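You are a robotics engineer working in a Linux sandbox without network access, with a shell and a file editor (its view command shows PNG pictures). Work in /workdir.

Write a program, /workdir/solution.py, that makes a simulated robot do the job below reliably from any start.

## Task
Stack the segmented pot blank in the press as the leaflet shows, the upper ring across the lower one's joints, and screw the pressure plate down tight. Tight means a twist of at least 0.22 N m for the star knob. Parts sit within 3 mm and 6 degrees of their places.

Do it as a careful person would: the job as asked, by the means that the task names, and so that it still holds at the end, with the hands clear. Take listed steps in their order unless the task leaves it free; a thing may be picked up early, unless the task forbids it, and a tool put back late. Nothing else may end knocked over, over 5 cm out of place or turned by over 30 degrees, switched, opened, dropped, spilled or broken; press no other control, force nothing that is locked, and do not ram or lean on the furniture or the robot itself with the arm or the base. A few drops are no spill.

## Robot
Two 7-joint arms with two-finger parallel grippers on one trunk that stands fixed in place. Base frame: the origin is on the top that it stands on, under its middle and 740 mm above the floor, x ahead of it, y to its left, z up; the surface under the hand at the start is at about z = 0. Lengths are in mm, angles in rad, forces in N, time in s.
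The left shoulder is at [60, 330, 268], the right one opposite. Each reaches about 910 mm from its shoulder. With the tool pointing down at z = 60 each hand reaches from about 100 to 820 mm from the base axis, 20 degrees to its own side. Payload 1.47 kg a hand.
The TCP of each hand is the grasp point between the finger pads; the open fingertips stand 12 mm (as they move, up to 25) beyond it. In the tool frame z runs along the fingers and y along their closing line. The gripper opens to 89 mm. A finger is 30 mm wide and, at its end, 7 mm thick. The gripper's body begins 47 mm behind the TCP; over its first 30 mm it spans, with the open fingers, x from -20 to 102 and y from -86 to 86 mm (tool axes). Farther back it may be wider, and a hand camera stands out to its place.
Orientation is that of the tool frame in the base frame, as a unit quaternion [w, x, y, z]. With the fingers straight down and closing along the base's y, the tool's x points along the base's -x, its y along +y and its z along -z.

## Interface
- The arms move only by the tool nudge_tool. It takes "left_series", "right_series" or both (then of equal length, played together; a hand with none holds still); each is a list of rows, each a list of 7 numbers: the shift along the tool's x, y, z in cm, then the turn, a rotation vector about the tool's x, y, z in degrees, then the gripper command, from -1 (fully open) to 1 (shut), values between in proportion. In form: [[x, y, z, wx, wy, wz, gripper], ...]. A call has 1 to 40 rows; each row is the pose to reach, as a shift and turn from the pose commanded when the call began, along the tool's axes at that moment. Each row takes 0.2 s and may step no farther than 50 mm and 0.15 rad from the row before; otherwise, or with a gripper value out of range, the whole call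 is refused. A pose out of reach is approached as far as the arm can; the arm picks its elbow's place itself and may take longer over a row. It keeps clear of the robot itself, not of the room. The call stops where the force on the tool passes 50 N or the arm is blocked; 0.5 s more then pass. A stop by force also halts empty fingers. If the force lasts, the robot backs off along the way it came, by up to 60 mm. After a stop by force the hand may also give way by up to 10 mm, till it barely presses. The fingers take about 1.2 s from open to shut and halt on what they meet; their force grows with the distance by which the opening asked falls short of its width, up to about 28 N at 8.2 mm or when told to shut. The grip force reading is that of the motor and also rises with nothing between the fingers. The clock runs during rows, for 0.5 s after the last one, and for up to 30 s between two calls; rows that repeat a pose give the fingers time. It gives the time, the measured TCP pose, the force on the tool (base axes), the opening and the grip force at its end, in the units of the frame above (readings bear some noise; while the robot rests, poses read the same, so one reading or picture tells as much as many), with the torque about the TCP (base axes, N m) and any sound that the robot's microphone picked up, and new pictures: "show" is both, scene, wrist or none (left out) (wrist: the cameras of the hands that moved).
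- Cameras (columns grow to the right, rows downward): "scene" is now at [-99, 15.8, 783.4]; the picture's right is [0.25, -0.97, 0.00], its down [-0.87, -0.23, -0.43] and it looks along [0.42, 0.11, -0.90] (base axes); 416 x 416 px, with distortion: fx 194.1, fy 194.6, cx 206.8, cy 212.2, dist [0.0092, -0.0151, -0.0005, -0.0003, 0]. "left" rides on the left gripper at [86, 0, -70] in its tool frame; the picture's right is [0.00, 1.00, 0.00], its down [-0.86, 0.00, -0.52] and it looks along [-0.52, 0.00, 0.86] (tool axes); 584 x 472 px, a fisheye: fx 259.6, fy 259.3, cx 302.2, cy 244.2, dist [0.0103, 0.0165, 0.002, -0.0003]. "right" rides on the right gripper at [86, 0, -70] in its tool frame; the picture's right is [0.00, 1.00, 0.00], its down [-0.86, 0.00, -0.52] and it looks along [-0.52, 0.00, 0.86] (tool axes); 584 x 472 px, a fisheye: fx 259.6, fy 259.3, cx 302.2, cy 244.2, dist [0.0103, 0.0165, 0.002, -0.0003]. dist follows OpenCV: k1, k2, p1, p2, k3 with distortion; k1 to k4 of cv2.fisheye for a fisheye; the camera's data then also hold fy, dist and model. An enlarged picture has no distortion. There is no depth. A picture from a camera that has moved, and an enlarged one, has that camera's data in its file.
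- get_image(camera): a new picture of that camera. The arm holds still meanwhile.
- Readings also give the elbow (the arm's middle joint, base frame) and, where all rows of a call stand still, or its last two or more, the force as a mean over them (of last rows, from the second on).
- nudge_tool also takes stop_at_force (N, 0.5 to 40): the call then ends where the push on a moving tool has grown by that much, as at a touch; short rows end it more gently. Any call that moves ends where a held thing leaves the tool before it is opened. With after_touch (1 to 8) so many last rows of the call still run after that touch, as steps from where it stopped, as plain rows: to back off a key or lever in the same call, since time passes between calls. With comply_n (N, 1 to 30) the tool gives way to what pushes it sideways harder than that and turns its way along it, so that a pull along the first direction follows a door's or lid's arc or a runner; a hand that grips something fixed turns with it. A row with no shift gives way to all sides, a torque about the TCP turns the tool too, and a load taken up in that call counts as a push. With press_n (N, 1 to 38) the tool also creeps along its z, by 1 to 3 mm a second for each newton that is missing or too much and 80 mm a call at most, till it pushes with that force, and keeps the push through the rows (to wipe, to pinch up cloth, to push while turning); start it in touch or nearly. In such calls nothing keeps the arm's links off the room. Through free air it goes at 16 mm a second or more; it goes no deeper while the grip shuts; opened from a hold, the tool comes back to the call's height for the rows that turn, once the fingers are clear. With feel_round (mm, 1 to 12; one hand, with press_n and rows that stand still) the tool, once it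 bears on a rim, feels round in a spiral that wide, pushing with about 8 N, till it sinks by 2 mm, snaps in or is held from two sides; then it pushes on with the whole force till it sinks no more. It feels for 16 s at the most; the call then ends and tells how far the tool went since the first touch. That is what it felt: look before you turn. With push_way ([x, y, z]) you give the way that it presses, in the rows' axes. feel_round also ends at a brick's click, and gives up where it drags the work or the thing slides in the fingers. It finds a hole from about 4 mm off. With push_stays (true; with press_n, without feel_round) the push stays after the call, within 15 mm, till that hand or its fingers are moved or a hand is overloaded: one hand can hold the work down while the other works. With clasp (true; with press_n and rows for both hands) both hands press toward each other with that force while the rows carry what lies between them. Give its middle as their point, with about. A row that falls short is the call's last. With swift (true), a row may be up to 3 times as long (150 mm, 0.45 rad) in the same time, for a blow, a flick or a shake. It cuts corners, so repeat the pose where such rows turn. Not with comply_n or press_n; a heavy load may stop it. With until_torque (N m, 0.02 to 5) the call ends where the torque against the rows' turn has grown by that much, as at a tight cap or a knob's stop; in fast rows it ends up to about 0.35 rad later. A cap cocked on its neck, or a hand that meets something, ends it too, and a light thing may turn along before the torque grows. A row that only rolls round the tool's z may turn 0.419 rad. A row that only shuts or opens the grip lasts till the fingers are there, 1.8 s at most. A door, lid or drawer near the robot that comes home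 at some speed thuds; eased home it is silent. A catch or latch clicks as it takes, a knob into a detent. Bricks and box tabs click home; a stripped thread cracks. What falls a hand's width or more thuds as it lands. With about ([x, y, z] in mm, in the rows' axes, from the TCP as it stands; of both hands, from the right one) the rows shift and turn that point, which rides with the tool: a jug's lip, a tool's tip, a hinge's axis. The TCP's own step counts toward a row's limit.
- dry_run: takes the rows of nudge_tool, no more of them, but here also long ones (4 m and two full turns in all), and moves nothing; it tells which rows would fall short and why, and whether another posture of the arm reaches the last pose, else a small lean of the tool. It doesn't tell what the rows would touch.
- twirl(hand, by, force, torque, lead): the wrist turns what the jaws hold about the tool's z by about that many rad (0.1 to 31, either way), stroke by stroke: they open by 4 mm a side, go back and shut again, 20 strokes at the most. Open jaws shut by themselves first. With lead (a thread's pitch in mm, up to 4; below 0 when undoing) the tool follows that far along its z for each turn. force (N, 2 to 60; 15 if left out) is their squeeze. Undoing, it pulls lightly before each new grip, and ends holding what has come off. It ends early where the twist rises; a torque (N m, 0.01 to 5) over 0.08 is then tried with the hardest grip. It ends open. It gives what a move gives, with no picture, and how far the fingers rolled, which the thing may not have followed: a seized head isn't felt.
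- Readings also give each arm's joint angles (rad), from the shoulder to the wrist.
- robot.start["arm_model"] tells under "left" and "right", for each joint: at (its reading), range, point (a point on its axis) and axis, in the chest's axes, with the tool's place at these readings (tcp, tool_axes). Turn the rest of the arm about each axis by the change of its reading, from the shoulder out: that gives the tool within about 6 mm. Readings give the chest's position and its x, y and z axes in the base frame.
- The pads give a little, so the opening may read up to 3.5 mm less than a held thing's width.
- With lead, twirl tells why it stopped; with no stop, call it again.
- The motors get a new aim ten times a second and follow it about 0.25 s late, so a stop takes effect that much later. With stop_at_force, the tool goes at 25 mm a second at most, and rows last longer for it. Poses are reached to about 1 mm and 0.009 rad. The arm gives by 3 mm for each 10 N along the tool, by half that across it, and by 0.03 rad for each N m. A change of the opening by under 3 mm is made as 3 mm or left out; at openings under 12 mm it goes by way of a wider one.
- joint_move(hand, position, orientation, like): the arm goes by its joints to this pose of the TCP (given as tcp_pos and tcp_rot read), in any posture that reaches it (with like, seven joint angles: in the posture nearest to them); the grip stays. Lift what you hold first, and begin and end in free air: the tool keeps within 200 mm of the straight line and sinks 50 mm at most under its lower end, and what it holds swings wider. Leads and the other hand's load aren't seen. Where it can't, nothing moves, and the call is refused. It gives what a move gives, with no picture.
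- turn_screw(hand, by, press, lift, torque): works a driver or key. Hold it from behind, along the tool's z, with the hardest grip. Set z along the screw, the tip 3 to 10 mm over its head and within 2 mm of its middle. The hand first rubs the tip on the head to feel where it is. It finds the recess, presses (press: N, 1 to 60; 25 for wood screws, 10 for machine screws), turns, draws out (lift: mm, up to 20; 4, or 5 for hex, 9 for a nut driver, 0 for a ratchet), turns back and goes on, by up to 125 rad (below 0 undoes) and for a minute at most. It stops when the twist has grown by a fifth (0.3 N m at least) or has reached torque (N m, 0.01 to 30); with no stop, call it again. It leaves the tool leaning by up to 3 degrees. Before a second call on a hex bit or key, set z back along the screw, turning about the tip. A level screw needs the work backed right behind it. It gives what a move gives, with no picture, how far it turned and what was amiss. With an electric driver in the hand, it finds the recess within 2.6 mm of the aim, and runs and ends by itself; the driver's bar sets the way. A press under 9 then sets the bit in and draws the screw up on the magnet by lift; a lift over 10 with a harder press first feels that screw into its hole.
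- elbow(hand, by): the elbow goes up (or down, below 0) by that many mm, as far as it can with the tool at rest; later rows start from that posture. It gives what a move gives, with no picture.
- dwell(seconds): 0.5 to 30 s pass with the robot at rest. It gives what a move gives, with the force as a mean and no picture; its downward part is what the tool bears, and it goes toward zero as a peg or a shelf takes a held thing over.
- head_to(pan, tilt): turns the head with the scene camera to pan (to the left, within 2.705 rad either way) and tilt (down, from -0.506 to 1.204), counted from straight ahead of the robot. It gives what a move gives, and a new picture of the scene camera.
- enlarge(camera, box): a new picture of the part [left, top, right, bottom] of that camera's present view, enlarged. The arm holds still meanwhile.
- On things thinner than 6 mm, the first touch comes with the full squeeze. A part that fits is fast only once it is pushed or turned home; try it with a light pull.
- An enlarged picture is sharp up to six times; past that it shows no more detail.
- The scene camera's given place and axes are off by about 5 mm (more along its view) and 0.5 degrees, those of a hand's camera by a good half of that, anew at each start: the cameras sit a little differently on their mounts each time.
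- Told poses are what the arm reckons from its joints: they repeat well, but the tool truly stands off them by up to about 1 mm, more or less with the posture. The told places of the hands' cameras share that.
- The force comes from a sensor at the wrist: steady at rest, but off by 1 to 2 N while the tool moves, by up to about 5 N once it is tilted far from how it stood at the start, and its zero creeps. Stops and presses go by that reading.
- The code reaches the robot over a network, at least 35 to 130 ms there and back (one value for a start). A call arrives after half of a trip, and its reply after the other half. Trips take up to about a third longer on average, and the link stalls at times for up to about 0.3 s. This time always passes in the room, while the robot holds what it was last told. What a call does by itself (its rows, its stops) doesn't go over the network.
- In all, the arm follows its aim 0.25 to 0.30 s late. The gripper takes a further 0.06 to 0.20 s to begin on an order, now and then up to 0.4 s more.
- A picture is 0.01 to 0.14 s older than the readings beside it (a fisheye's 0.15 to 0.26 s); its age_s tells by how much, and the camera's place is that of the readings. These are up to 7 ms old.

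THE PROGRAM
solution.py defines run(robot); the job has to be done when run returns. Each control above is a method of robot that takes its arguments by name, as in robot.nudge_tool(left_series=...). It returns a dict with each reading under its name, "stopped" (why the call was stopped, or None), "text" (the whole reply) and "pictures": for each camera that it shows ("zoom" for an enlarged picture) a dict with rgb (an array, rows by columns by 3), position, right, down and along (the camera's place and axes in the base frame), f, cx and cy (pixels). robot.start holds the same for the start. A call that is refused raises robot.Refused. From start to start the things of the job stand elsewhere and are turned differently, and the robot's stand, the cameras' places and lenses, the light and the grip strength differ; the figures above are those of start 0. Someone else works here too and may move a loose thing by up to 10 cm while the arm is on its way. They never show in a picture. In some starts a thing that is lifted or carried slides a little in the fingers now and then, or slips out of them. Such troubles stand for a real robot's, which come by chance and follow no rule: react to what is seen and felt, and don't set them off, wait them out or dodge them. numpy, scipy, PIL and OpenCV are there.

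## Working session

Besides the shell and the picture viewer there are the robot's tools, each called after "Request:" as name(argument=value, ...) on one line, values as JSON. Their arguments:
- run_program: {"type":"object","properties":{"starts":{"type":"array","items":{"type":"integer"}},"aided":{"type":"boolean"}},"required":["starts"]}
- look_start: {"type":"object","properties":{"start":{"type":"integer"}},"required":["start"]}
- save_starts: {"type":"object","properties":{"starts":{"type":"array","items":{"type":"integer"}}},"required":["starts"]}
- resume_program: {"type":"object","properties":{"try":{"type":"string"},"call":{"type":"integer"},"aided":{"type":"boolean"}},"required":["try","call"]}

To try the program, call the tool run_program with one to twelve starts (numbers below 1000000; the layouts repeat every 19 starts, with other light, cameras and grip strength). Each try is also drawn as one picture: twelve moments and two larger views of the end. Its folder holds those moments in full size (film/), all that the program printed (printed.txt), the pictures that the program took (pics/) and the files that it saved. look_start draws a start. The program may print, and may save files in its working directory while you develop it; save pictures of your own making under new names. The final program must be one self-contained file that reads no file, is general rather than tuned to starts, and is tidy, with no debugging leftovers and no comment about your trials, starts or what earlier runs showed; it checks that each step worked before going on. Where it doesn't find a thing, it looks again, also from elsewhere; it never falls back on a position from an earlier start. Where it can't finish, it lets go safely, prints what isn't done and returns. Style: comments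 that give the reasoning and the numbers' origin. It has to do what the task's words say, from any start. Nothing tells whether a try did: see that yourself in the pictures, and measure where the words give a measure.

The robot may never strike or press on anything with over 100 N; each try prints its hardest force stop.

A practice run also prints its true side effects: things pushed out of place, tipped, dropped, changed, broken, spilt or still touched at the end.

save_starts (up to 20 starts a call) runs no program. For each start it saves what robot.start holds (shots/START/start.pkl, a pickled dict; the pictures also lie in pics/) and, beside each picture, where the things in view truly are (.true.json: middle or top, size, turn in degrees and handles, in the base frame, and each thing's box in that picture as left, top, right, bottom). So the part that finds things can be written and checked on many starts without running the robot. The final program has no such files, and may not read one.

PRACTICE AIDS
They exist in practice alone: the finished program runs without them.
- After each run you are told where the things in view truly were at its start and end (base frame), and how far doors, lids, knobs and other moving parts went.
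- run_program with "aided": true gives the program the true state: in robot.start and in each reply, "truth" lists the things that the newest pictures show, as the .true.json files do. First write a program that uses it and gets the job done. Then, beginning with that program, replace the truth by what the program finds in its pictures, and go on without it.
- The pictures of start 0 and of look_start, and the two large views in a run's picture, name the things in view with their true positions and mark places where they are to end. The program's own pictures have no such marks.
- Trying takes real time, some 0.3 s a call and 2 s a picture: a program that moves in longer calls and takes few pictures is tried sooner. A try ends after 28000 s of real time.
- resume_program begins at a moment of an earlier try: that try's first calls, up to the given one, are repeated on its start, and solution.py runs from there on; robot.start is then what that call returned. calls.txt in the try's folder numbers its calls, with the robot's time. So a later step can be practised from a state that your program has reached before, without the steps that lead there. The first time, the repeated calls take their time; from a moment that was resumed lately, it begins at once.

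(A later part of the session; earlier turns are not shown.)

```bash
cd /workdir; cat src/30_arm.py src/40_motion.py
```

```text
# ------------------------------------------------------------------------------------------------
# The arm's kinematics and its bulk
# ------------------------------------------------------------------------------------------------
# Balls that cover the links, read off pictures of the arm: the link's number, the middle (from the
# shoulder, with all joints at zero and the arm upright) and the radius. The left arm is the
# mirror image.
LINK_BALLS = np.array([
    (0, 0, 0, -262, 62), (0, -65, 0, -240, 35), (0, 0, 0, -215, 48), (0, 0, 0, -175, 48),
    (0, 0, 0, -135, 48), (0, 0, 0, -95, 48), (0, 0, 0, -55, 48),
    (1, 0, 0, 0, 50), (1, 0, 45, 0, 48),
    (2, 0, 92, 0, 46), (2, 0, 88, 55, 44), (2, 0, 68, 110, 48), (2, 0, 15, 150, 52),
    (3, 0, 0, 205, 45), (3, 20, 0, 255, 48), (3, 52, -10, 293, 48),
    (4, 52, -72, 293, 44), (4, 25, -68, 345, 42), (4, 0, -38, 400, 44), (4, -25, 0, 450, 42),
    (5, -25, 0, 500, 38), (5, -25, 0, 545, 36), (5, -25, 0, 590, 36), (5, -25, 0, 635, 40),
    (6, -25, 30, 635, 38), (6, -65, 25, 640, 40), (6, -101, 0, 640, 44), (6, -101, 0, 690, 42)], float)

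# The same for the gripper, in the tool frame: its body, the camera with its shroud, and one
# finger with its linkage, whose y counts from the pad's face.
BODY_BALLS = np.array([
    (0, 0, -140, 42), (0, 14, -105, 39), (0, -14, -105, 39), (0, 30, -70, 23), (0, -30, -70, 23),
    (30, 25, -72, 25), (30, -25, -72, 25), (55, 0, -85, 34), (82, 0, -80, 24)], float)
FINGER_BALLS = np.array([
    (11, 4, 20, 5), (-11, 4, 20, 5), (0, 5, 19, 6), (0, 7, 5, 9), (0, 8, -15, 12), (0, 25, -33, 11),
    (0, 42, -45, 10)], float)


def tip_length(opening):
    """How far the fingertips stand beyond the TCP: they swing on an arc, from 25 mm to 12 mm."""
    return 25 - 13 * ((opening - 14) / 75) ** 2


def hand_balls(opening):
    finger = FINGER_BALLS + [0, opening / 2, 0, 0] + np.outer(FINGER_BALLS[:, 2] > -20, [0, 0, tip_length(opening) - 25, 0])
    return np.vstack([BODY_BALLS, finger, finger * [1, -1, 1, 1]])


def ball_gaps(a, a_radii, b, b_radii):
    """The least gap between two sets of balls, for each of many postures."""
    squares = (a ** 2).sum(-1)[..., :, None] + (b ** 2).sum(-1)[..., None, :] - 2 * a @ np.swapaxes(b, -1, -2)
    return (np.sqrt(np.maximum(squares, 0.0)) - a_radii[:, None] - b_radii).min((-1, -2))


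class Kinematics:
    """One arm's chain, worked out for many postures (rows of seven joint angles) at once."""

    def __init__(self, start, hand):
        model = start["arm_model"][hand]
        chest = pose(start["chest position"], np.array(start["chest axes"]).T)
        self.limits = np.array(model["range"])
        self.points = apply(chest, model["point"])
        self.axes = unit(np.array(model["axis"]) @ chest[:3, :3].T)
        self.shoulder = self.points[0].copy()
        self.sense = np.sign(self.axes[0, 2])       # the left arm's roll joints count the other way
        # Refer everything to the posture with all joints at zero.
        to_zero = self.links(-np.array([model["at"]]))[0]
        self.tool = to_zero[7] @ chest @ pose(model["tcp"], Rotation.from_matrix(
            np.array(model["tool_axes"]).T).as_matrix())
        self.points = np.array([apply(link, point) for link, point in zip(to_zero, self.points)])
        self.axes = np.array([link[:3, :3] @ axis for link, axis in zip(to_zero, self.axes)])

    def links(self, postures):
        frames = np.tile(np.eye(4), (len(postures), 8, 1, 1))
        for i, (point, axis) in enumerate(zip(self.points, self.axes)):
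            cross = np.cross(np.eye(3), axis)
            angles = postures[:, i, None, None]
            step = frames[:, i + 1]
            step[:, :3, :3] += np.sin(angles) * cross + (1 - np.cos(angles)) * (cross @ cross)
            step[:, :3, 3] = point - step[:, :3, :3] @ point
            frames[:, i + 1] = frames[:, i] @ step
        return frames

    def tool_poses(self, postures):
        return self.links(postures)[:, 7] @ self.tool

    def solve(self, goals, postures, rounds=30):
        """Damped least squares from the given postures; also tells which of them got there."""
        postures = np.array(postures, float)
        goals = np.broadcast_to(goals, (len(postures), 4, 4))
        for _ in range(rounds):
            links = self.links(postures)
            tools = links[:, 7] @ self.tool
            axes = np.einsum("nijk,ik->nij", links[:, :7, :3, :3], self.axes)
            points = np.einsum("nijk,ik->nij", links[:, :7, :3, :3], self.points) + links[:, :7, :3, 3]
            twist = Rotation.from_matrix(goals[:, :3, :3] @ np.swapaxes(tools[:, :3, :3], 1, 2)).as_rotvec()
            errors = np.c_[(goals[:, :3, 3] - tools[:, :3, 3]) / 300, twist]    # 300 mm weigh as 1 rad
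            if np.abs(errors).max() < 1e-4:
                break
            rates = np.concatenate([np.cross(axes, tools[:, None, :3, 3] - points) / 300, axes], axis=2)
            square = np.swapaxes(rates, 1, 2) @ rates + 1e-3 * np.eye(6)
            steps = (rates @ np.linalg.solve(square, errors[..., None]))[..., 0]
            postures += steps * np.minimum(1, 0.5 / (np.abs(steps).max(1, keepdims=True) + 1e-9))
            postures[:, ::2] = wrap(postures[:, ::2])
        return postures, (np.abs(errors).max(1) < 1e-3) & (self.slack(postures) > 0)

    def slack(self, postures):
        """How far each posture is from its nearest joint limit."""
        return np.minimum(postures - self.limits[:, 0], self.limits[:, 1] - postures).min(-1)

    def seeds(self, goal):
        """Postures to search from: the elbow up or swung aside, the wrist plain or rolled over."""
        towards = azimuth(goal[:3, 3] - self.shoulder)
        wrist = towards - azimuth(goal[:3, 0])
        seeds = [(towards - swing, tip, swing, 2.0, roll, 0.9, wrist + roll)
                 for swing, tip in ((0, 0.1), (0.6, 0.6), (-0.6, 0.6), (1.2, 0.9), (-1.2, 0.9),
                                    (1.0, -0.6), (-1.0, -0.6))
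                 for roll in (0, 1.2, -1.2, 2.5, -2.5)]
        seeds = np.array(seeds)
        seeds[:, ::2] = wrap(self.sense * seeds[:, ::2])
        return seeds

    def balls(self, postures, in_tool):
        """Middles and radii of the links' balls and then of those given in the tool frame."""
        links = self.links(postures)
        numbers = np.r_[LINK_BALLS[:, 0].astype(int), np.full(len(in_tool), 7)]
        middles = np.vstack([LINK_BALLS[:, 1:4] * [1, self.sense, 1] + self.shoulder,
                             apply(self.tool, in_tool[:, :3])])
        frames = links[:, numbers]
        middles = np.einsum("nbjk,bk->nbj", frames[..., :3, :3], middles) + frames[..., :3, 3]
        return middles, np.r_[LINK_BALLS[:, 4], in_tool[:, 3]], numbers


# The head's mast: its foot, and the bar that leans back from there.
MAST_BALLS = np.array([(0, 0, 0, 45)] + [(15 - 0.265 * z, 0, 55 + z, 27) for z in range(0, 680, 35)], float)


def own_clearance(middles, radii, numbers):
    """The gap between the far end of an arm and its near end, for each posture."""
    gaps = [ball_gaps(middles[:, far], radii[far], middles[:, near], radii[near])
            for far, near in ((numbers >= 5, numbers <= 2), (numbers == 7, (numbers == 3) | (numbers == 4)),
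                              (numbers == 4, numbers <= 1))]
    return np.min(gaps, axis=0)


# ------------------------------------------------------------------------------------------------
# Moving an arm
# ------------------------------------------------------------------------------------------------
FULL_OPENING = 88.8
TOUCH = 4.0         # twice what the force reading is off by while the tool moves
NO_LOAD = np.zeros((0, 4))
CAMERA_IN_TOOL = pose((86, 0, -70), np.array([[0, -0.8557, -0.5175], [1, 0, 0], [0, -0.5175, 0.8557]]))

# Upper arm upright, shoulder housing turned backwards, forearm out to the arm's own side: the
# least in the way of the other arm, with the hand higher than anything on the bench.
PARKED = np.array([-2.5, 0.04, 1.3, 1.65, 0.0, 1.7, 0.0])


def camera_at(place, side, lean):
    """The tool's pose that puts its camera at this place."""
    tool = pose(axes=tool_axes(side, lean))
    return shifted(tool, place - (tool @ CAMERA_IN_TOOL)[:3, 3])


class Arm:
    """One arm: its readings, the pose that it was last told, and its ways to move."""

    def __init__(self, rig, hand):
        self.rig, self.hand = rig, hand
        self.kinematics = Kinematics(rig.robot.start, hand)
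        self.read(rig.robot.start)
        self.aim = self.tcp.copy()
        self.asked_opening = FULL_OPENING
        self.load = NO_LOAD                 # balls, in the tool frame, that cover what it holds
        self.mount = np.eye(4)              # where its camera truly sits, from where it is told to
        self.press = None                   # the press as this arm sees it, its own small errors included
        self.parked = False
        self.lens = rig.robot.start["pictures"][hand]
        self.random = np.random.default_rng(0)

    def read(self, reply):
        w, x, y, z = reply[self.hand + "_tcp_rot"]
        self.tcp = pose(reply[self.hand + "_tcp_pos"], Rotation.from_quat([x, y, z, w]).as_matrix())
        self.posture = np.array(reply[self.hand + "_joint angles"])
        self.opening = reply[self.hand + "_gripper_width"]
        self.force = np.array(reply[self.hand + "_ft_force"])

    @property
    def other(self):
        return self.rig.arms["left" if self.hand == "right" else "right"]

    # Room ---------------------------------------------------------------------------------------
    def clearances(self, postures, in_tool, solids, other_posture, pads=True):
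        """For each posture, the gap to the robot itself and the gap to the things in the room."""
        middles, radii, numbers = self.kinematics.balls(postures, in_tool)
        others, other_radii, _ = self.other.kinematics.balls(other_posture[None], hand_balls(FULL_OPENING))
        moving = numbers >= 2
        to_robot = np.minimum(own_clearance(middles, radii, numbers), ball_gaps(
            middles[:, moving], radii[moving],
            np.vstack([others[0], MAST_BALLS[:, :3]]), np.r_[other_radii, MAST_BALLS[:, 3]]))
        counted = np.r_[LINK_BALLS[:, 0] >= 3, pads | (in_tool[:, 2] < -20)]
        middles, radii = middles[:, counted], radii[counted]
        to_room = middles[..., 2].copy()
        for solid in solids:
            low = middles[..., 2] - radii < solid.corners()[:, 2].max() + 40
            to_room[low] = np.minimum(to_room[low], solid.distance(middles[low]))
        return to_robot, (to_room - radii).min(1)

    def postures_for(self, poses, opening, solids, pads=True):
        """The postures at the first pose from which the tool can go on through the other poses.

        They come as (cost, posture), cheapest first, with the other arm as it will be parked. The
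        controller keeps some 20 mm from the robot's body, so the cost rises steeply as the gap
        between the balls shrinks towards that. The pads may be left out where they are meant to
        come close to things.
        """
        kinematics = self.kinematics
        postures = np.vstack([kinematics.seeds(poses[-1]), self.posture])
        costs = np.zeros(len(postures))
        parked = self.other.posture if self.other.parked else PARKED
        for number, goal in enumerate(poses[::-1]):
            solved, reached = kinematics.solve(goal, postures)
            if number:
                reached &= np.abs(solved - postures).max(1) < 1.0
            postures, costs = solved[reached], costs[reached]
            if not len(postures):
                return []
            to_robot, to_room = self.clearances(postures, hand_balls(opening), solids, parked, pads)
            slack = kinematics.slack(postures)
            costs = np.maximum(costs, 0.25 * np.maximum(0, 45 - to_robot) + 0.1 * np.maximum(0, 25 - to_room)
                               + 20 * np.maximum(0, 0.25 - slack) + 5 * np.maximum(0, 0.7 - postures[:, 3]))
            fine = (to_robot > 8) & (to_room > 6) & (slack > 0.04)
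            postures, costs = postures[fine], costs[fine]
            if not len(postures):
                return []
        # Plain postures are best: the elbow up, the wrist not rolled over.
        costs += 0.8 * np.abs(postures[:, 2]) + 0.6 * np.abs(postures[:, 4])
        return [(costs[i], postures[i]) for i in np.argsort(costs)]

    def gaps_now(self, postures):
        in_tool = np.vstack([hand_balls(self.opening), self.load])
        return self.clearances(postures, in_tool, self.rig.solids(), self.other.posture)

    # Long moves, by the joints --------------------------------------------------------------------
    def leg_is_clear(self, start, end, needed):
        count = int(np.max(np.abs(end - start) * [30, 30, 20, 20, 10, 10, 6])) + 2   # steps of about 20 mm
        gaps = self.gaps_now(np.linspace(start, end, count))
        return all(gap.min() >= least for gap, least in zip(gaps, needed))

    def route(self, goal, direct):
        """Postures to pass through on a clear way to the goal: straight, or by one or two more."""
        start = self.posture
        needed = [min(want, gap.min() - 3) for want, gap in zip((28, 18), self.gaps_now(np.array([start, goal])))]
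        if direct and self.leg_is_clear(start, goal, needed):
            return [goal]
        routes = []
        for rise in (50, 100, 160, 250):
            ends = np.array([start, goal, (start + goal) / 2])
            raised, reached = self.kinematics.solve(shifted(self.kinematics.tool_poses(ends), rise * UP), ends)
            routes += [[raised[i] for i in pick] for pick in ([0], [1], [2], [0, 1]) if reached[pick].all()]
        spread = 0.3 + 0.25 * np.abs(goal - start)
        for _ in range(150):
            ends = [start + (goal - start) * self.random.uniform(low, low + 0.5) for low in (0, 0.5)]
            routes.append([end + spread * self.random.normal(size=7) for end in ends][self.random.integers(2):])
        routes = [route for route in routes if self.kinematics.slack(np.array(route)).min() > 0.1]
        routes.sort(key=lambda route: norm(np.diff([start, *route, goal], axis=0) * [3, 3, 2, 2, 1, 1, 0.3]).sum()
                    + 0.5 * len(route))
        for route in routes if direct else routes[self.random.integers(1, 6):]:
            stops = [start, *route, goal]
            if all(self.leg_is_clear(a, b, needed) for a, b in zip(stops, stops[1:])):
                return stops[1:]
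        raise Unreachable(f"the {self.hand} arm finds no clear way")

    def joint_leg(self, posture, halvings=4):
        """One leg, in halves if the tool would stray too far for joint_move or the leg is refused."""
        path = self.kinematics.tool_poses(np.linspace(self.posture, posture, 12))
        places = path[:, :3, 3]
        strays = norm(places - np.linspace(places[0], places[-1], 12)).max()
        sinks = min(places[0, 2], places[-1, 2]) - places[:, 2].min()
        if strays < 130 and sinks < 30 or not halvings:
            x, y, z, w = Rotation.from_matrix(path[-1, :3, :3]).as_quat().tolist()
            try:
                reply = self.rig.call("joint_move", hand=self.hand, position=places[-1].tolist(),
                                      orientation=[w, x, y, z], like=posture.tolist())
            except self.rig.robot.Refused as refusal:
                if not halvings or np.abs(posture - self.posture).max() < 0.4:
                    raise Unreachable(f"the {self.hand} arm may not go there ({refusal})") from refusal
            else:
                self.aim = self.tcp.copy() if reply["stopped"] else path[-1]
                if reply["stopped"]:
                    raise Trouble(f"the {self.hand} arm was stopped on its way ({reply['stopped']})")
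                return
        self.joint_leg((self.posture + posture) / 2, halvings - 1)
        self.joint_leg(posture, halvings - 1)

    def follow_route(self, postures):
        """Goes to the first of these postures to which there is a way; each is tried twice."""
        self.parked = False
        for posture, direct in product(postures, (True, False)):
            try:
                for stop in self.route(posture, direct):
                    self.joint_leg(stop)
                return
            except Unreachable as caught:
                trouble = caught
        raise trouble

    def park(self):
        if not self.parked:
            self.follow_route([PARKED, PARKED])
            self.parked = True
            debug("parked", self.hand, np.round(self.posture, 2).tolist())

    def travel(self, options):
        """Goes to the plainest of some (cost, posture) that is near at hand, the other arm parked."""
        if not options:
            raise Unreachable(f"the {self.hand} arm cannot reach a pose")
        unlike = []
        for _, posture in sorted(options, key=lambda option: option[0] + 0.3 * norm(option[1] - self.posture)):
            if all(norm(posture - other) > 0.6 for other in unlike):
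                unlike.append(posture)
        self.other.park()
        self.follow_route(unlike[:3])

    def travel_to(self, goal):
        self.travel(self.postures_for([goal], self.opening, self.rig.solids()))

    # Short moves, along straight lines ------------------------------------------------------------
    def rows(self, goal, step):
        shift = self.aim[:3, :3].T @ (goal[:3, 3] - self.aim[:3, 3])
        twist = turn_between(self.aim[:3, :3], goal[:3, :3])
        count = int(max(norm(shift) / step, norm(twist) / 0.12)) + 1
        grip = 1 - 2 * self.asked_opening / FULL_OPENING
        return [[*(shift * share / 10).tolist(), *np.degrees(twist * share).tolist(), grip]
                for share in np.linspace(0, 1, min(count, 39) + 1)[1:]]

    def can_move(self, goal):
        reply = self.rig.robot.dry_run(**{self.hand + "_series": self.rows(goal, 30)})
        return "fall short" not in reply["text"]

    def move(self, goal, guard=None, step=30.0, **options):
        """Goes straight to the goal, or to a touch of that many N; tells whether it was stopped."""
        if guard:
            options["stop_at_force"] = guard
        reply = self.rig.call("nudge_tool", show="none", **{self.hand + "_series": self.rows(goal, step)}, **options)
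        lost = reply["stopped"] or norm(self.tcp[:3, 3] - goal[:3, 3]) > 4
        # A stop leaves the commanded pose where the tool got to. The commanded axes are known
        # better than they read, unless the stop came in the middle of a turn.
        turned = norm(turn_between(self.tcp[:3, :3], goal[:3, :3])) > 0.02
        self.aim = pose(self.tcp[:3, 3], (self.tcp if turned else goal)[:3, :3]) if lost else goal.copy()
        return bool(lost)

    def shift(self, by, **options):
        return self.move(shifted(self.aim, by), **options)

    def feel(self, goal, step):
        """Goes to the goal unless something is in the way; tells whether something was.

        A jerk of the arm can pass for a touch, so a touch counts when it comes again at one spot.
        """
        for _ in range(5):
            before = self.tcp[:3, 3]
            if not self.move(goal, guard=TOUCH, step=step):
                return False
            if norm(self.tcp[:3, 3] - before) < 1.5:
                break
        return True

    def settle(self, place, **options):
        """Takes out the joints' dead band (about 0.5 mm at the tool) with small level moves."""
        for _ in range(3):
            error = (place - self.tcp[:3, 3]) * [1, 1, 0]
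            if norm(error) < 0.4 or self.shift(0.8 * error, **options):
                break

    def set_opening(self, opening):
        if opening != self.asked_opening:
            self.asked_opening = opening
            self.move(self.aim)

    # Seeing ---------------------------------------------------------------------------------------
    def look(self, points=None):
        """A picture from the hand's camera: all of its view, or enlarged round the given points."""
        self.rig.call("dwell", seconds=0.5)     # a picture is up to 0.26 s old, and the arm follows late
        if points is None:
            picture = self.rig.robot.get_image(camera=self.hand)["pictures"][self.hand]
        else:
            pixels = project(self.lens, self.tcp @ CAMERA_IN_TOOL, points)
            height, width = self.lens["rgb"].shape[:2]
            low = np.clip(pixels.min(0), 0, [width - 40, height - 40])
            high = np.clip(pixels.max(0), low + 40, [width, height])
            picture = self.rig.robot.enlarge(camera=self.hand, box=[int(v) for v in (*low, *high)])["pictures"]["zoom"]
        return self.view(picture)

    def view(self, picture):
        return View(picture, self.mount, hand_solids(self.tcp, self.opening))
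```

```bash
cd /workdir; cat src/50_plan.py src/60_bench.py
```

```text
# ------------------------------------------------------------------------------------------------
# Places and grips
# ------------------------------------------------------------------------------------------------
HOVER = 60.0        # the hand looks at a part from this far above its grip, and carries it as high
CLEAR = 20.0        # this far above the grip, the fingertips are clear of the part

# Over the lower ring the hand's knuckle and body would meet the rod, so the hand leans along the
# segment, towards the camera: the body is thin on the other side. 16 degrees leave some 5 mm.
LEAN = np.radians(16)
# A segment on its side tips back from 45 degrees on; at 57 the hand's knuckle would touch the bench.
TIP_BACK = np.radians(53)
GRIP_DEPTH = 8.0    # of the fingertips on a segment; a leaning pad's lower corner goes 4 mm deeper


class Place:
    """Where a part belongs, in the press's frame, and the leans that the hand may have there."""

    def __init__(self, name, title, frame, leans):
        self.name, self.title, self.frame, self.leans = name, title, frame, leans
        self.outward = unit(frame[:3, 3] * [1, 1, 0])

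    @property
    def ring(self):
        return LOWER_RING if self in LOWER_RING else UPPER_RING

    def miss(self, press, frame):
        """How far a segment at this frame is off, as a share of the 3 mm and 6 degrees allowed."""
        off = inverse(press @ self.frame) @ frame
        return max(norm(off[:2, 3] - [0, norm(self.frame[:2, 3]) - RING_RADIUS]) / 3,
                   abs(azimuth(off[:3, 0])) / np.radians(6))


def ring_places(upper):
    # The lower ring's channel sets its radius. The upper ring lies free, so it gets 0.5 mm more,
    # which opens each joint by as much and keeps a segment from nudging its neighbours.
    radius, leans = (RING_RADIUS + 0.5, (0.0, LEAN, -LEAN)) if upper else (RING_RADIUS, (LEAN,))
    return [Place(wood, f"{('first', 'second')[half]} {wood} segment of the {'upper' if upper else 'lower'} ring",
                  level_pose(0, 0, BOARD_TOP + upper * SEG_HEIGHT, number * np.pi / 3 + half * np.pi + upper * UPPER_TURN)
                  @ level_pose(radius, 0, 0, np.pi / 2), leans)
            for number, wood in enumerate(WOODS) for half in (0, 1)]


LOWER_RING, UPPER_RING = ring_places(False), ring_places(True)
PLATE_PLACE = Place("plate", "pressure plate", pose(UP * (BOARD_TOP + 2 * SEG_HEIGHT)), (0.0, LEAN, -LEAN))
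KNOB_PLACE = Place("knob", "star knob", shifted(PLATE_PLACE.frame, UP * HUB_TOP), (0.0,))
PLACES = [*LOWER_RING, *UPPER_RING, PLATE_PLACE, KNOB_PLACE]


class Grip:
    """A hold from above: the tool's frame in the part's own, and the width between the pads.

    The side where the camera stands counts from the part's x; along shifts the pads that way. At
    a depth of 0 the shut fingers only stand on the part.
    """

    def __init__(self, part, side, lean, along=0.0, depth=GRIP_DEPTH):
        self.tag, self.lean, part = (side, lean, along, depth), lean, part.levelled()
        self.weakness = abs(lean) + 0.03 * abs(along) + 0.4 * (GRIP_DEPTH - depth)
        if depth == 0:
            self.width, depth = 0.0, -15 * np.sin(abs(lean))        # on the lower corners of the 30 mm wide pads
        elif part.shape is not SEGMENT:
            self.width, depth = (2 * HUB_RADIUS if part.shape is PLATE else KNOB_WIDTH), 13.0
        else:
            self.width = SEG_LENGTH if abs(np.sin(side)) > 0.5 else SEG_WIDTH if part.flat else SEG_HEIGHT
            # A leaning pad overhangs on one side. Set back by half of that, it takes up the least
            # room between the neighbours in the ring.
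            along -= (depth + 15 * np.sin(abs(lean))) * np.tan(lean) / 2 if abs(lean) <= LEAN else 0.0
        side += azimuth(part.frame[:3, 0])
        axes = tool_axes(side, lean)
        top = part.solids()[-1].corners()[:, 2].max()
        tip = np.r_[part.middle[:2], top - depth] + along * heading(side)
        self.frame = inverse(part.frame) @ pose(tip - tip_length(self.width) * axes[:, 2], axes)


def plain_grips(part, leans):
    """Grips on the middle of two opposite faces."""
    count = 2 if part.shape is SEGMENT else 6
    return [Grip(part, side, lean) for side in np.arange(count) * 2 * np.pi / count for lean in leans]


def awkward_grips(part):
    """Groups of grips, the best first, that will at least get a part out of a tight spot."""
    if part.shape is not SEGMENT:
        yield plain_grips(part, (0.0, LEAN, -LEAN, 0.5, -0.5))
        return

    def by_the_sides(degrees, alongs, depths):
        return [Grip(part, *way) for way in product((0, np.pi), np.radians(degrees), alongs, depths)]

    # The two sharp ends lie on the long side.
    ends = [Grip(part, side, 0.0, -np.sin(side) * out) for side in (np.pi / 2, -np.pi / 2) for out in (6, 18)]
    if not part.flat:
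        yield by_the_sides([0], [0], [6])       # leaves room under the lower finger when it is tipped back
    yield by_the_sides((0, 30, -30, 45, -45), (0, -15, 15), [GRIP_DEPTH]) + ends * int(part.flat)
    # Shallow grips keep the pads above the board or a ring, and the hand above the rod.
    yield by_the_sides((0, 15, -15, 30, -30), np.arange(-24, 25, 3), (5, 2.8))


def pressing_grips(part):
    """Groups of ways to stand the shut fingers on a part's top, the best first."""
    for lean in (0.0, 0.5, -0.5):
        yield [Grip(part, side, lean, 0.0, 0.0) for side in np.arange(8) * np.pi / 4]


def on_bench(part, axes, x, y):
    """The part with these axes, its middle over that spot and its lowest point on the bench."""
    there = Part(part.name, pose(axes=axes))
    there.frame = pose((x - there.middle[0], y - there.middle[1], -there.solids()[0].corners()[:, 2].min()), axes)
    return there


def pad_gap(tool, opening, solids):
    """The least gap between the two pads, which the balls cover too coarsely, and the solids."""
    heights = np.arange(0, 43, 6)
    points = np.array([(x, side * (opening / 2 + share * thick), tip_length(opening) - height)
                       for height, thick in zip(heights, np.interp(heights, (10, 42), (7, 15)))
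                       for x in np.linspace(-15, 15, 7) for side in (-1, 1) for share in (0, 1)])
    points = apply(tool, points)
    return min([points[:, 2].min()] + [solid.distance(points).min() for solid in solids])


def hand_gap(tool, opening, solid):
    balls = hand_balls(opening)
    return (solid.distance(apply(tool, balls[:, :3])) - balls[:, 3]).min()


def widest_opening(width, tools, solids, rod):
    """An opening at which the hand gets round a part by way of these poses and misses all else, or None."""
    for spare, gap in ((17, 4), (11, 2), (6, 1)):
        # At the knuckles, which pass closest to the rod, the balls stand 5 mm proud of the hand.
        if all(pad_gap(tool, opening, [*solids, rod]) > gap and hand_gap(tool, opening, rod) > -5
               for tool in tools for opening in (width + spare, width)):
            return width + spare
    return None


def way_down(part, grip):
    """The tool's poses on its way to a part: where it looks, with the fingertips just clear, at the grip."""
    tool = part.frame @ grip.frame
    above = shifted(tool, CLEAR * part.up)
    return shifted(above, (HOVER - CLEAR) * UP), above, tool


def load_balls(part, grip):
    """Balls, in the tool frame, that cover a part held by this grip."""
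    if part.shape is PLATE:
        balls = np.c_[at_height(circle(50, 12), PLATE_THICK / 2), np.full(12, 19)]
    elif part.shape is KNOB:
        balls = np.array([[0, 0, KNOB_HEIGHT / 2, 24]])
    else:
        balls = np.array([[x, 0, SEG_HEIGHT / 2, 17] for x in (-24, 0, 24)])
    return np.c_[apply(inverse(grip), balls[:, :3]), balls[:, 3]]


def way_in(place, press, spin=0.0):
    """Frames of a part on its way: where the arm's long move ends, close above its place, in it."""
    seat = press @ place.frame @ level_pose(0, 0, 0, spin)
    outward = press[:3, :3] @ place.outward
    if place.name in WOODS:
        # From outside, as the knuckle can't pass over the rod; then 8 mm above the ring's top.
        return shifted(seat, 45 * outward + 55 * UP), shifted(seat, 4 * outward + (SEG_HEIGHT + 8) * UP), seat
    above = ROD_TOP - seat[2, 3]
    return shifted(seat, (above + 45) * UP), shifted(seat, (above + 8) * UP), seat


class Pick:
    """One way to take a part: the arm, the grip, the opening and the postures above the part."""

    def __init__(self, rig, arm, part, grip):
        self.arm, self.part, self.grip, self.tag = arm, part, grip, (arm.hand, *grip.tag)
        axes = part.levelled().frame[:3, :3]
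        self.rest = turn_z(-azimuth(axes[:, 0])) @ axes         # which way up it lay
        tools, solids, rod = way_down(part, grip), rig.solids(without=part, rod=False), PRESS.at(rig.press)[1]
        self.opening = None if self.tag in part.failed else widest_opening(grip.width, tools[1:], solids, rod)
        self.postures = self.opening and arm.postures_for(tools[::2], self.opening, solids, False)
        self.cost = np.inf
        if self.postures:
            # Room for the pads is worth something, and so is not having to change arms.
            self.cost = self.postures[0][0] + 0.15 * (17 + grip.width - self.opening) + 0.5 * arm.parked
# ------------------------------------------------------------------------------------------------
# Knowing what lies where
# ------------------------------------------------------------------------------------------------
KIT_REACH = 620.0       # the kit lies round its press; farther off stand the things of other jobs


def all_behind(x, top=1500.0, sides=(-1500.0, 1500.0)):
    return Prism(rectangle(x, 1500, *sides), 0, top)


# Until they are found: things as tall as the rod may stand anywhere, a leaflet on the bench's far
# half, and the wall no farther off than the survey needs it to be.
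UNKNOWN_BENCH = [all_behind(-100, ROD_TOP), all_behind(400, LEAFLET_TOP), all_behind(640)]

# Places for a hand's camera to look from, on its own side. It looks down and a little ahead, which
# shows some 700 mm of bench each way. The further ones show what the arms' bases and the press hide.
SURVEY = [(270, 130, 440), (270, 480, 440)]
FURTHER_SURVEY = [(200, 0, 400), (230, 600, 400), (340, 300, 420), (330, -60, 420)]


class Rig:
    """The robot, and what it knows of the bench."""

    def __init__(self, robot):
        self.robot = robot
        self.arms = {hand: Arm(self, hand) for hand in HANDS}
        self.press = self.leaflet = self.wall = None
        self.loose = []         # the parts on the bench
        self.placed = {}        # the parts in the press, by their places
        self.fell_at = None     # where the hand was when a part last slipped
        self.span = None        # the stretch of bench, in y, that is known to hold only the kit

    def call(self, name, **arguments):
        reply = getattr(self.robot, name)(**arguments)
        for arm in self.arms.values():
            arm.read(reply)
        return reply

    def solids(self, without=None, rod=True):
        if self.leaflet is None:
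            return UNKNOWN_BENCH
        solids = [LEAFLET.moved(self.leaflet), *PRESS.at(self.press)[:1 + rod], all_behind(self.wall)]
        for sides in ((-1500, self.span[0]), (self.span[1], 1500)):     # the kits of other jobs, with their leaflets
            solids += [all_behind(100, ROD_TOP, sides), all_behind(self.leaflet[0, 3], LEAFLET_TOP, sides)]
        return solids + [solid for part in [*self.loose, *self.placed.values()] if part is not without
                         for solid in part.solids()]

    def room_at(self, spots, without=None):
        """How far each spot is from other things, and from the nearer arm's foot."""
        return (np.min([solid.distance(spots) for solid in self.solids(without)], axis=0),
                np.min([norm((spots - arm.kinematics.shoulder)[..., :2]) for arm in self.arms.values()], axis=0))

    def look_from(self, arm, place):
        """A wide picture from above; place counts y towards the arm's own side."""
        arm.set_opening(FULL_OPENING)
        arm.travel_to(camera_at(np.multiply(place, (1, np.sign(arm.kinematics.shoulder[1]), 1)), np.pi, -0.3))
        return arm.look()

    def survey(self):
        views = {arm: [arm.view(self.robot.start["pictures"][arm.hand])] for arm in self.arms.values()}
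        press = leaflet = None
        for places in (SURVEY, FURTHER_SURVEY):
            for arm in self.arms.values():
                views[arm] += [self.look_from(arm, place) for place in places]
            seen = [view for own in views.values() for view in own]
            press = find_press(seen)
            leaflet = None if press is None else find_leaflet(seen, press)
            if leaflet is not None:
                break
        else:
            raise Trouble("the press and its leaflet are not to be found")
        self.press, self.leaflet, self.wall = press, leaflet, find_wall(seen, leaflet)
        self.span = press[1, 3] + np.array([-400.0, 400.0])
        debug("wall", self.wall - press[0, 3])
        for arm in sorted(self.arms.values(), key=lambda arm: arm.parked):
            self.calibrate(arm)
            for view in views[arm]:
                view.mount = arm.mount
        if all(arm.press is None for arm in self.arms.values()):
            raise Trouble("neither camera can measure the press")
        better = find_leaflet(seen, self.press)
        self.leaflet = leaflet if better is None else better
        for view in seen:
            self.take_in(view)

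    def close_views(self, arm, centre, half=BOARD_HALF + 15):
        """Enlarged pictures of a square of bench from three sides, as far as the arm gets there."""
        corners = Prism(rectangle(-half, half, -half, half), 0, BOARD_TOP, pose(centre, self.press[:3, :3])).corners()
        views = []
        for side in azimuth(centre - arm.kinematics.shoulder) + np.array([-2.0, 0.0, 2.0]):
            with suppress(Unreachable):
                arm.travel_to(camera_at(centre + 125 * heading(side) + 275 * UP, side, 0.0))
                views.append(arm.look(corners))
        return views

    def views_round(self, centre, **options):
        """An arm that has at least two close views of that spot, and those views."""
        for arm in sorted(self.arms.values(), key=lambda arm: arm.parked):
            views = [] if arm.press is None else self.close_views(arm, centre, **options)
            if len(views) > 1:
                return arm, views
        raise Unreachable("neither camera gets a close look")

    def calibrate(self, arm):
        """Finds how the camera sits on the hand, and the press, from several sides of the press.

        The camera's errors turn with the hand while the press stays, which tells them apart. An
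        arm that is too far off to manage that can still fetch parts nearer.
        """
        views = self.close_views(arm, self.press[:3, 3])
        if len(views) > 1:
            # The mount is told to be off by about 3 mm and 0.3 degrees. A true fit finds four fifths
            # of the edges, one that suits only one of the pictures about half.
            press, share = fit_edges(views, PRESS, self.press, LEVEL_SPREADS, (18, 14, 10, 8, 6, 4, 3, 2, 1.5),
                                     mount_spreads=(3, 3, 3, 0.006, 0.006, 0.006))
            debug("calibrated", arm.hand, len(views), press, share, views[0].mount)
            if share > 0.67:
                self.press, arm.press, arm.mount = press, press, views[0].mount

    def press_in(self, arm, views, held=()):
        """The press as these pictures show it. What the arm or the camera are off by in this very
        posture, they are off by for the press and the parts alike."""
        press, share = fit_edges(views, PRESS, arm.press, (1, 1, 1e-3, 1e-5, 1e-5, 0.003), (2.5, 1.5),
                                 [solid for part in (*held, *self.placed.values()) for solid in part.solids()])
        debug("    press", inverse(arm.press) @ press, share)
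        return press if share > 0.5 else arm.press

    def measure(self, views, part, spread):
        """A part's frame and clarity, if it lies in the plane that it is thought to."""
        upright = np.abs(part.up @ part.frame[:3, :3]) > 0.9        # which of its own axes points up
        spreads = np.r_[np.where(upright, 1e-3, spread), np.where(upright & (part.shape is not PLATE), 0.07, 1e-5)]
        return locate(views, part.shape, part.frame, spreads, self.solids(without=part))

    def take_in(self, view):
        """Brings the list of loose parts up to date with a wide picture."""
        for part in list(self.loose):
            part.doubt += 0.2           # someone may have moved it since
            colour = top_colour(view, part, self.solids(without=part)[:3])
            if colour is not None and norm(part.middle - view.eye) < 550 and abs(colour[0]) < 0.06:
                self.loose.remove(part)         # bare bench
        for seen in find_parts(view, [*PRESS.at(self.press), LEAFLET.moved(self.leaflet)]):
            twins = [part for part in self.loose if part.overlaps(seen)]
            outside = norm(seen.middle - self.press[:3, 3]) > KIT_REACH or seen.middle[0] > self.wall - 25
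            # A piece of the plate's rim can pass for a segment, and a stray for a part that lies level.
            if outside or any(twin.doubt < seen.doubt or twin.stray or twin.shape is PLATE and seen.shape is not PLATE
                              for twin in twins):
                continue
            known = next((twin for twin in twins if twin.name == seen.name), seen)
            if norm(known.middle - seen.middle) > 8:
                known.failed.clear()
            known.frame, known.doubt = seen.frame, seen.doubt
            self.loose = [part for part in self.loose if part not in twins] + [known]
            # A hand at a part reaches 130 mm beyond it.
            self.span = np.array([min(self.span[0], seen.middle[1] - 130), max(self.span[1], seen.middle[1] + 130)])

    def lying(self, name):
        return [part for part in self.loose if part.name == name]

    def to_do(self):
        return [place for place in PLACES if place not in self.placed]

    def uncovered(self):
        """The filled places of the ring that lies on top."""
        ring = UPPER_RING if any(place in self.placed for place in UPPER_RING) else LOWER_RING
        return [place for place in ring if place in self.placed and PLATE_PLACE not in self.placed]

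    def short_of(self, name):
        return len(self.lying(name)) < sum(place.name == name for place in self.to_do())

    def search(self, name):
        """Looks for a part that is not accounted for: all over the bench, then closely where it may have fallen."""
        for place in SURVEY + FURTHER_SURVEY:
            for arm in sorted(self.arms.values(), key=lambda arm: arm.parked):
                with suppress(Unreachable):
                    self.take_in(self.look_from(arm, place))
                if not self.short_of(name):
                    return
        for centre in [self.press[:3, 3]] + ([] if self.fell_at is None else [self.fell_at * [1, 1, 0]]):
            with suppress(Unreachable):
                alike = [solid for part in (*self.loose, *self.placed.values()) if part.name == name
                         for solid in part.solids()]
                stray = find_stray(self.views_round(centre, half=160)[1], name, alike, self.solids(), centre)
                debug("stray", name, centre, stray and stray.frame)
                if stray:
                    self.loose.append(stray)
                    return
```

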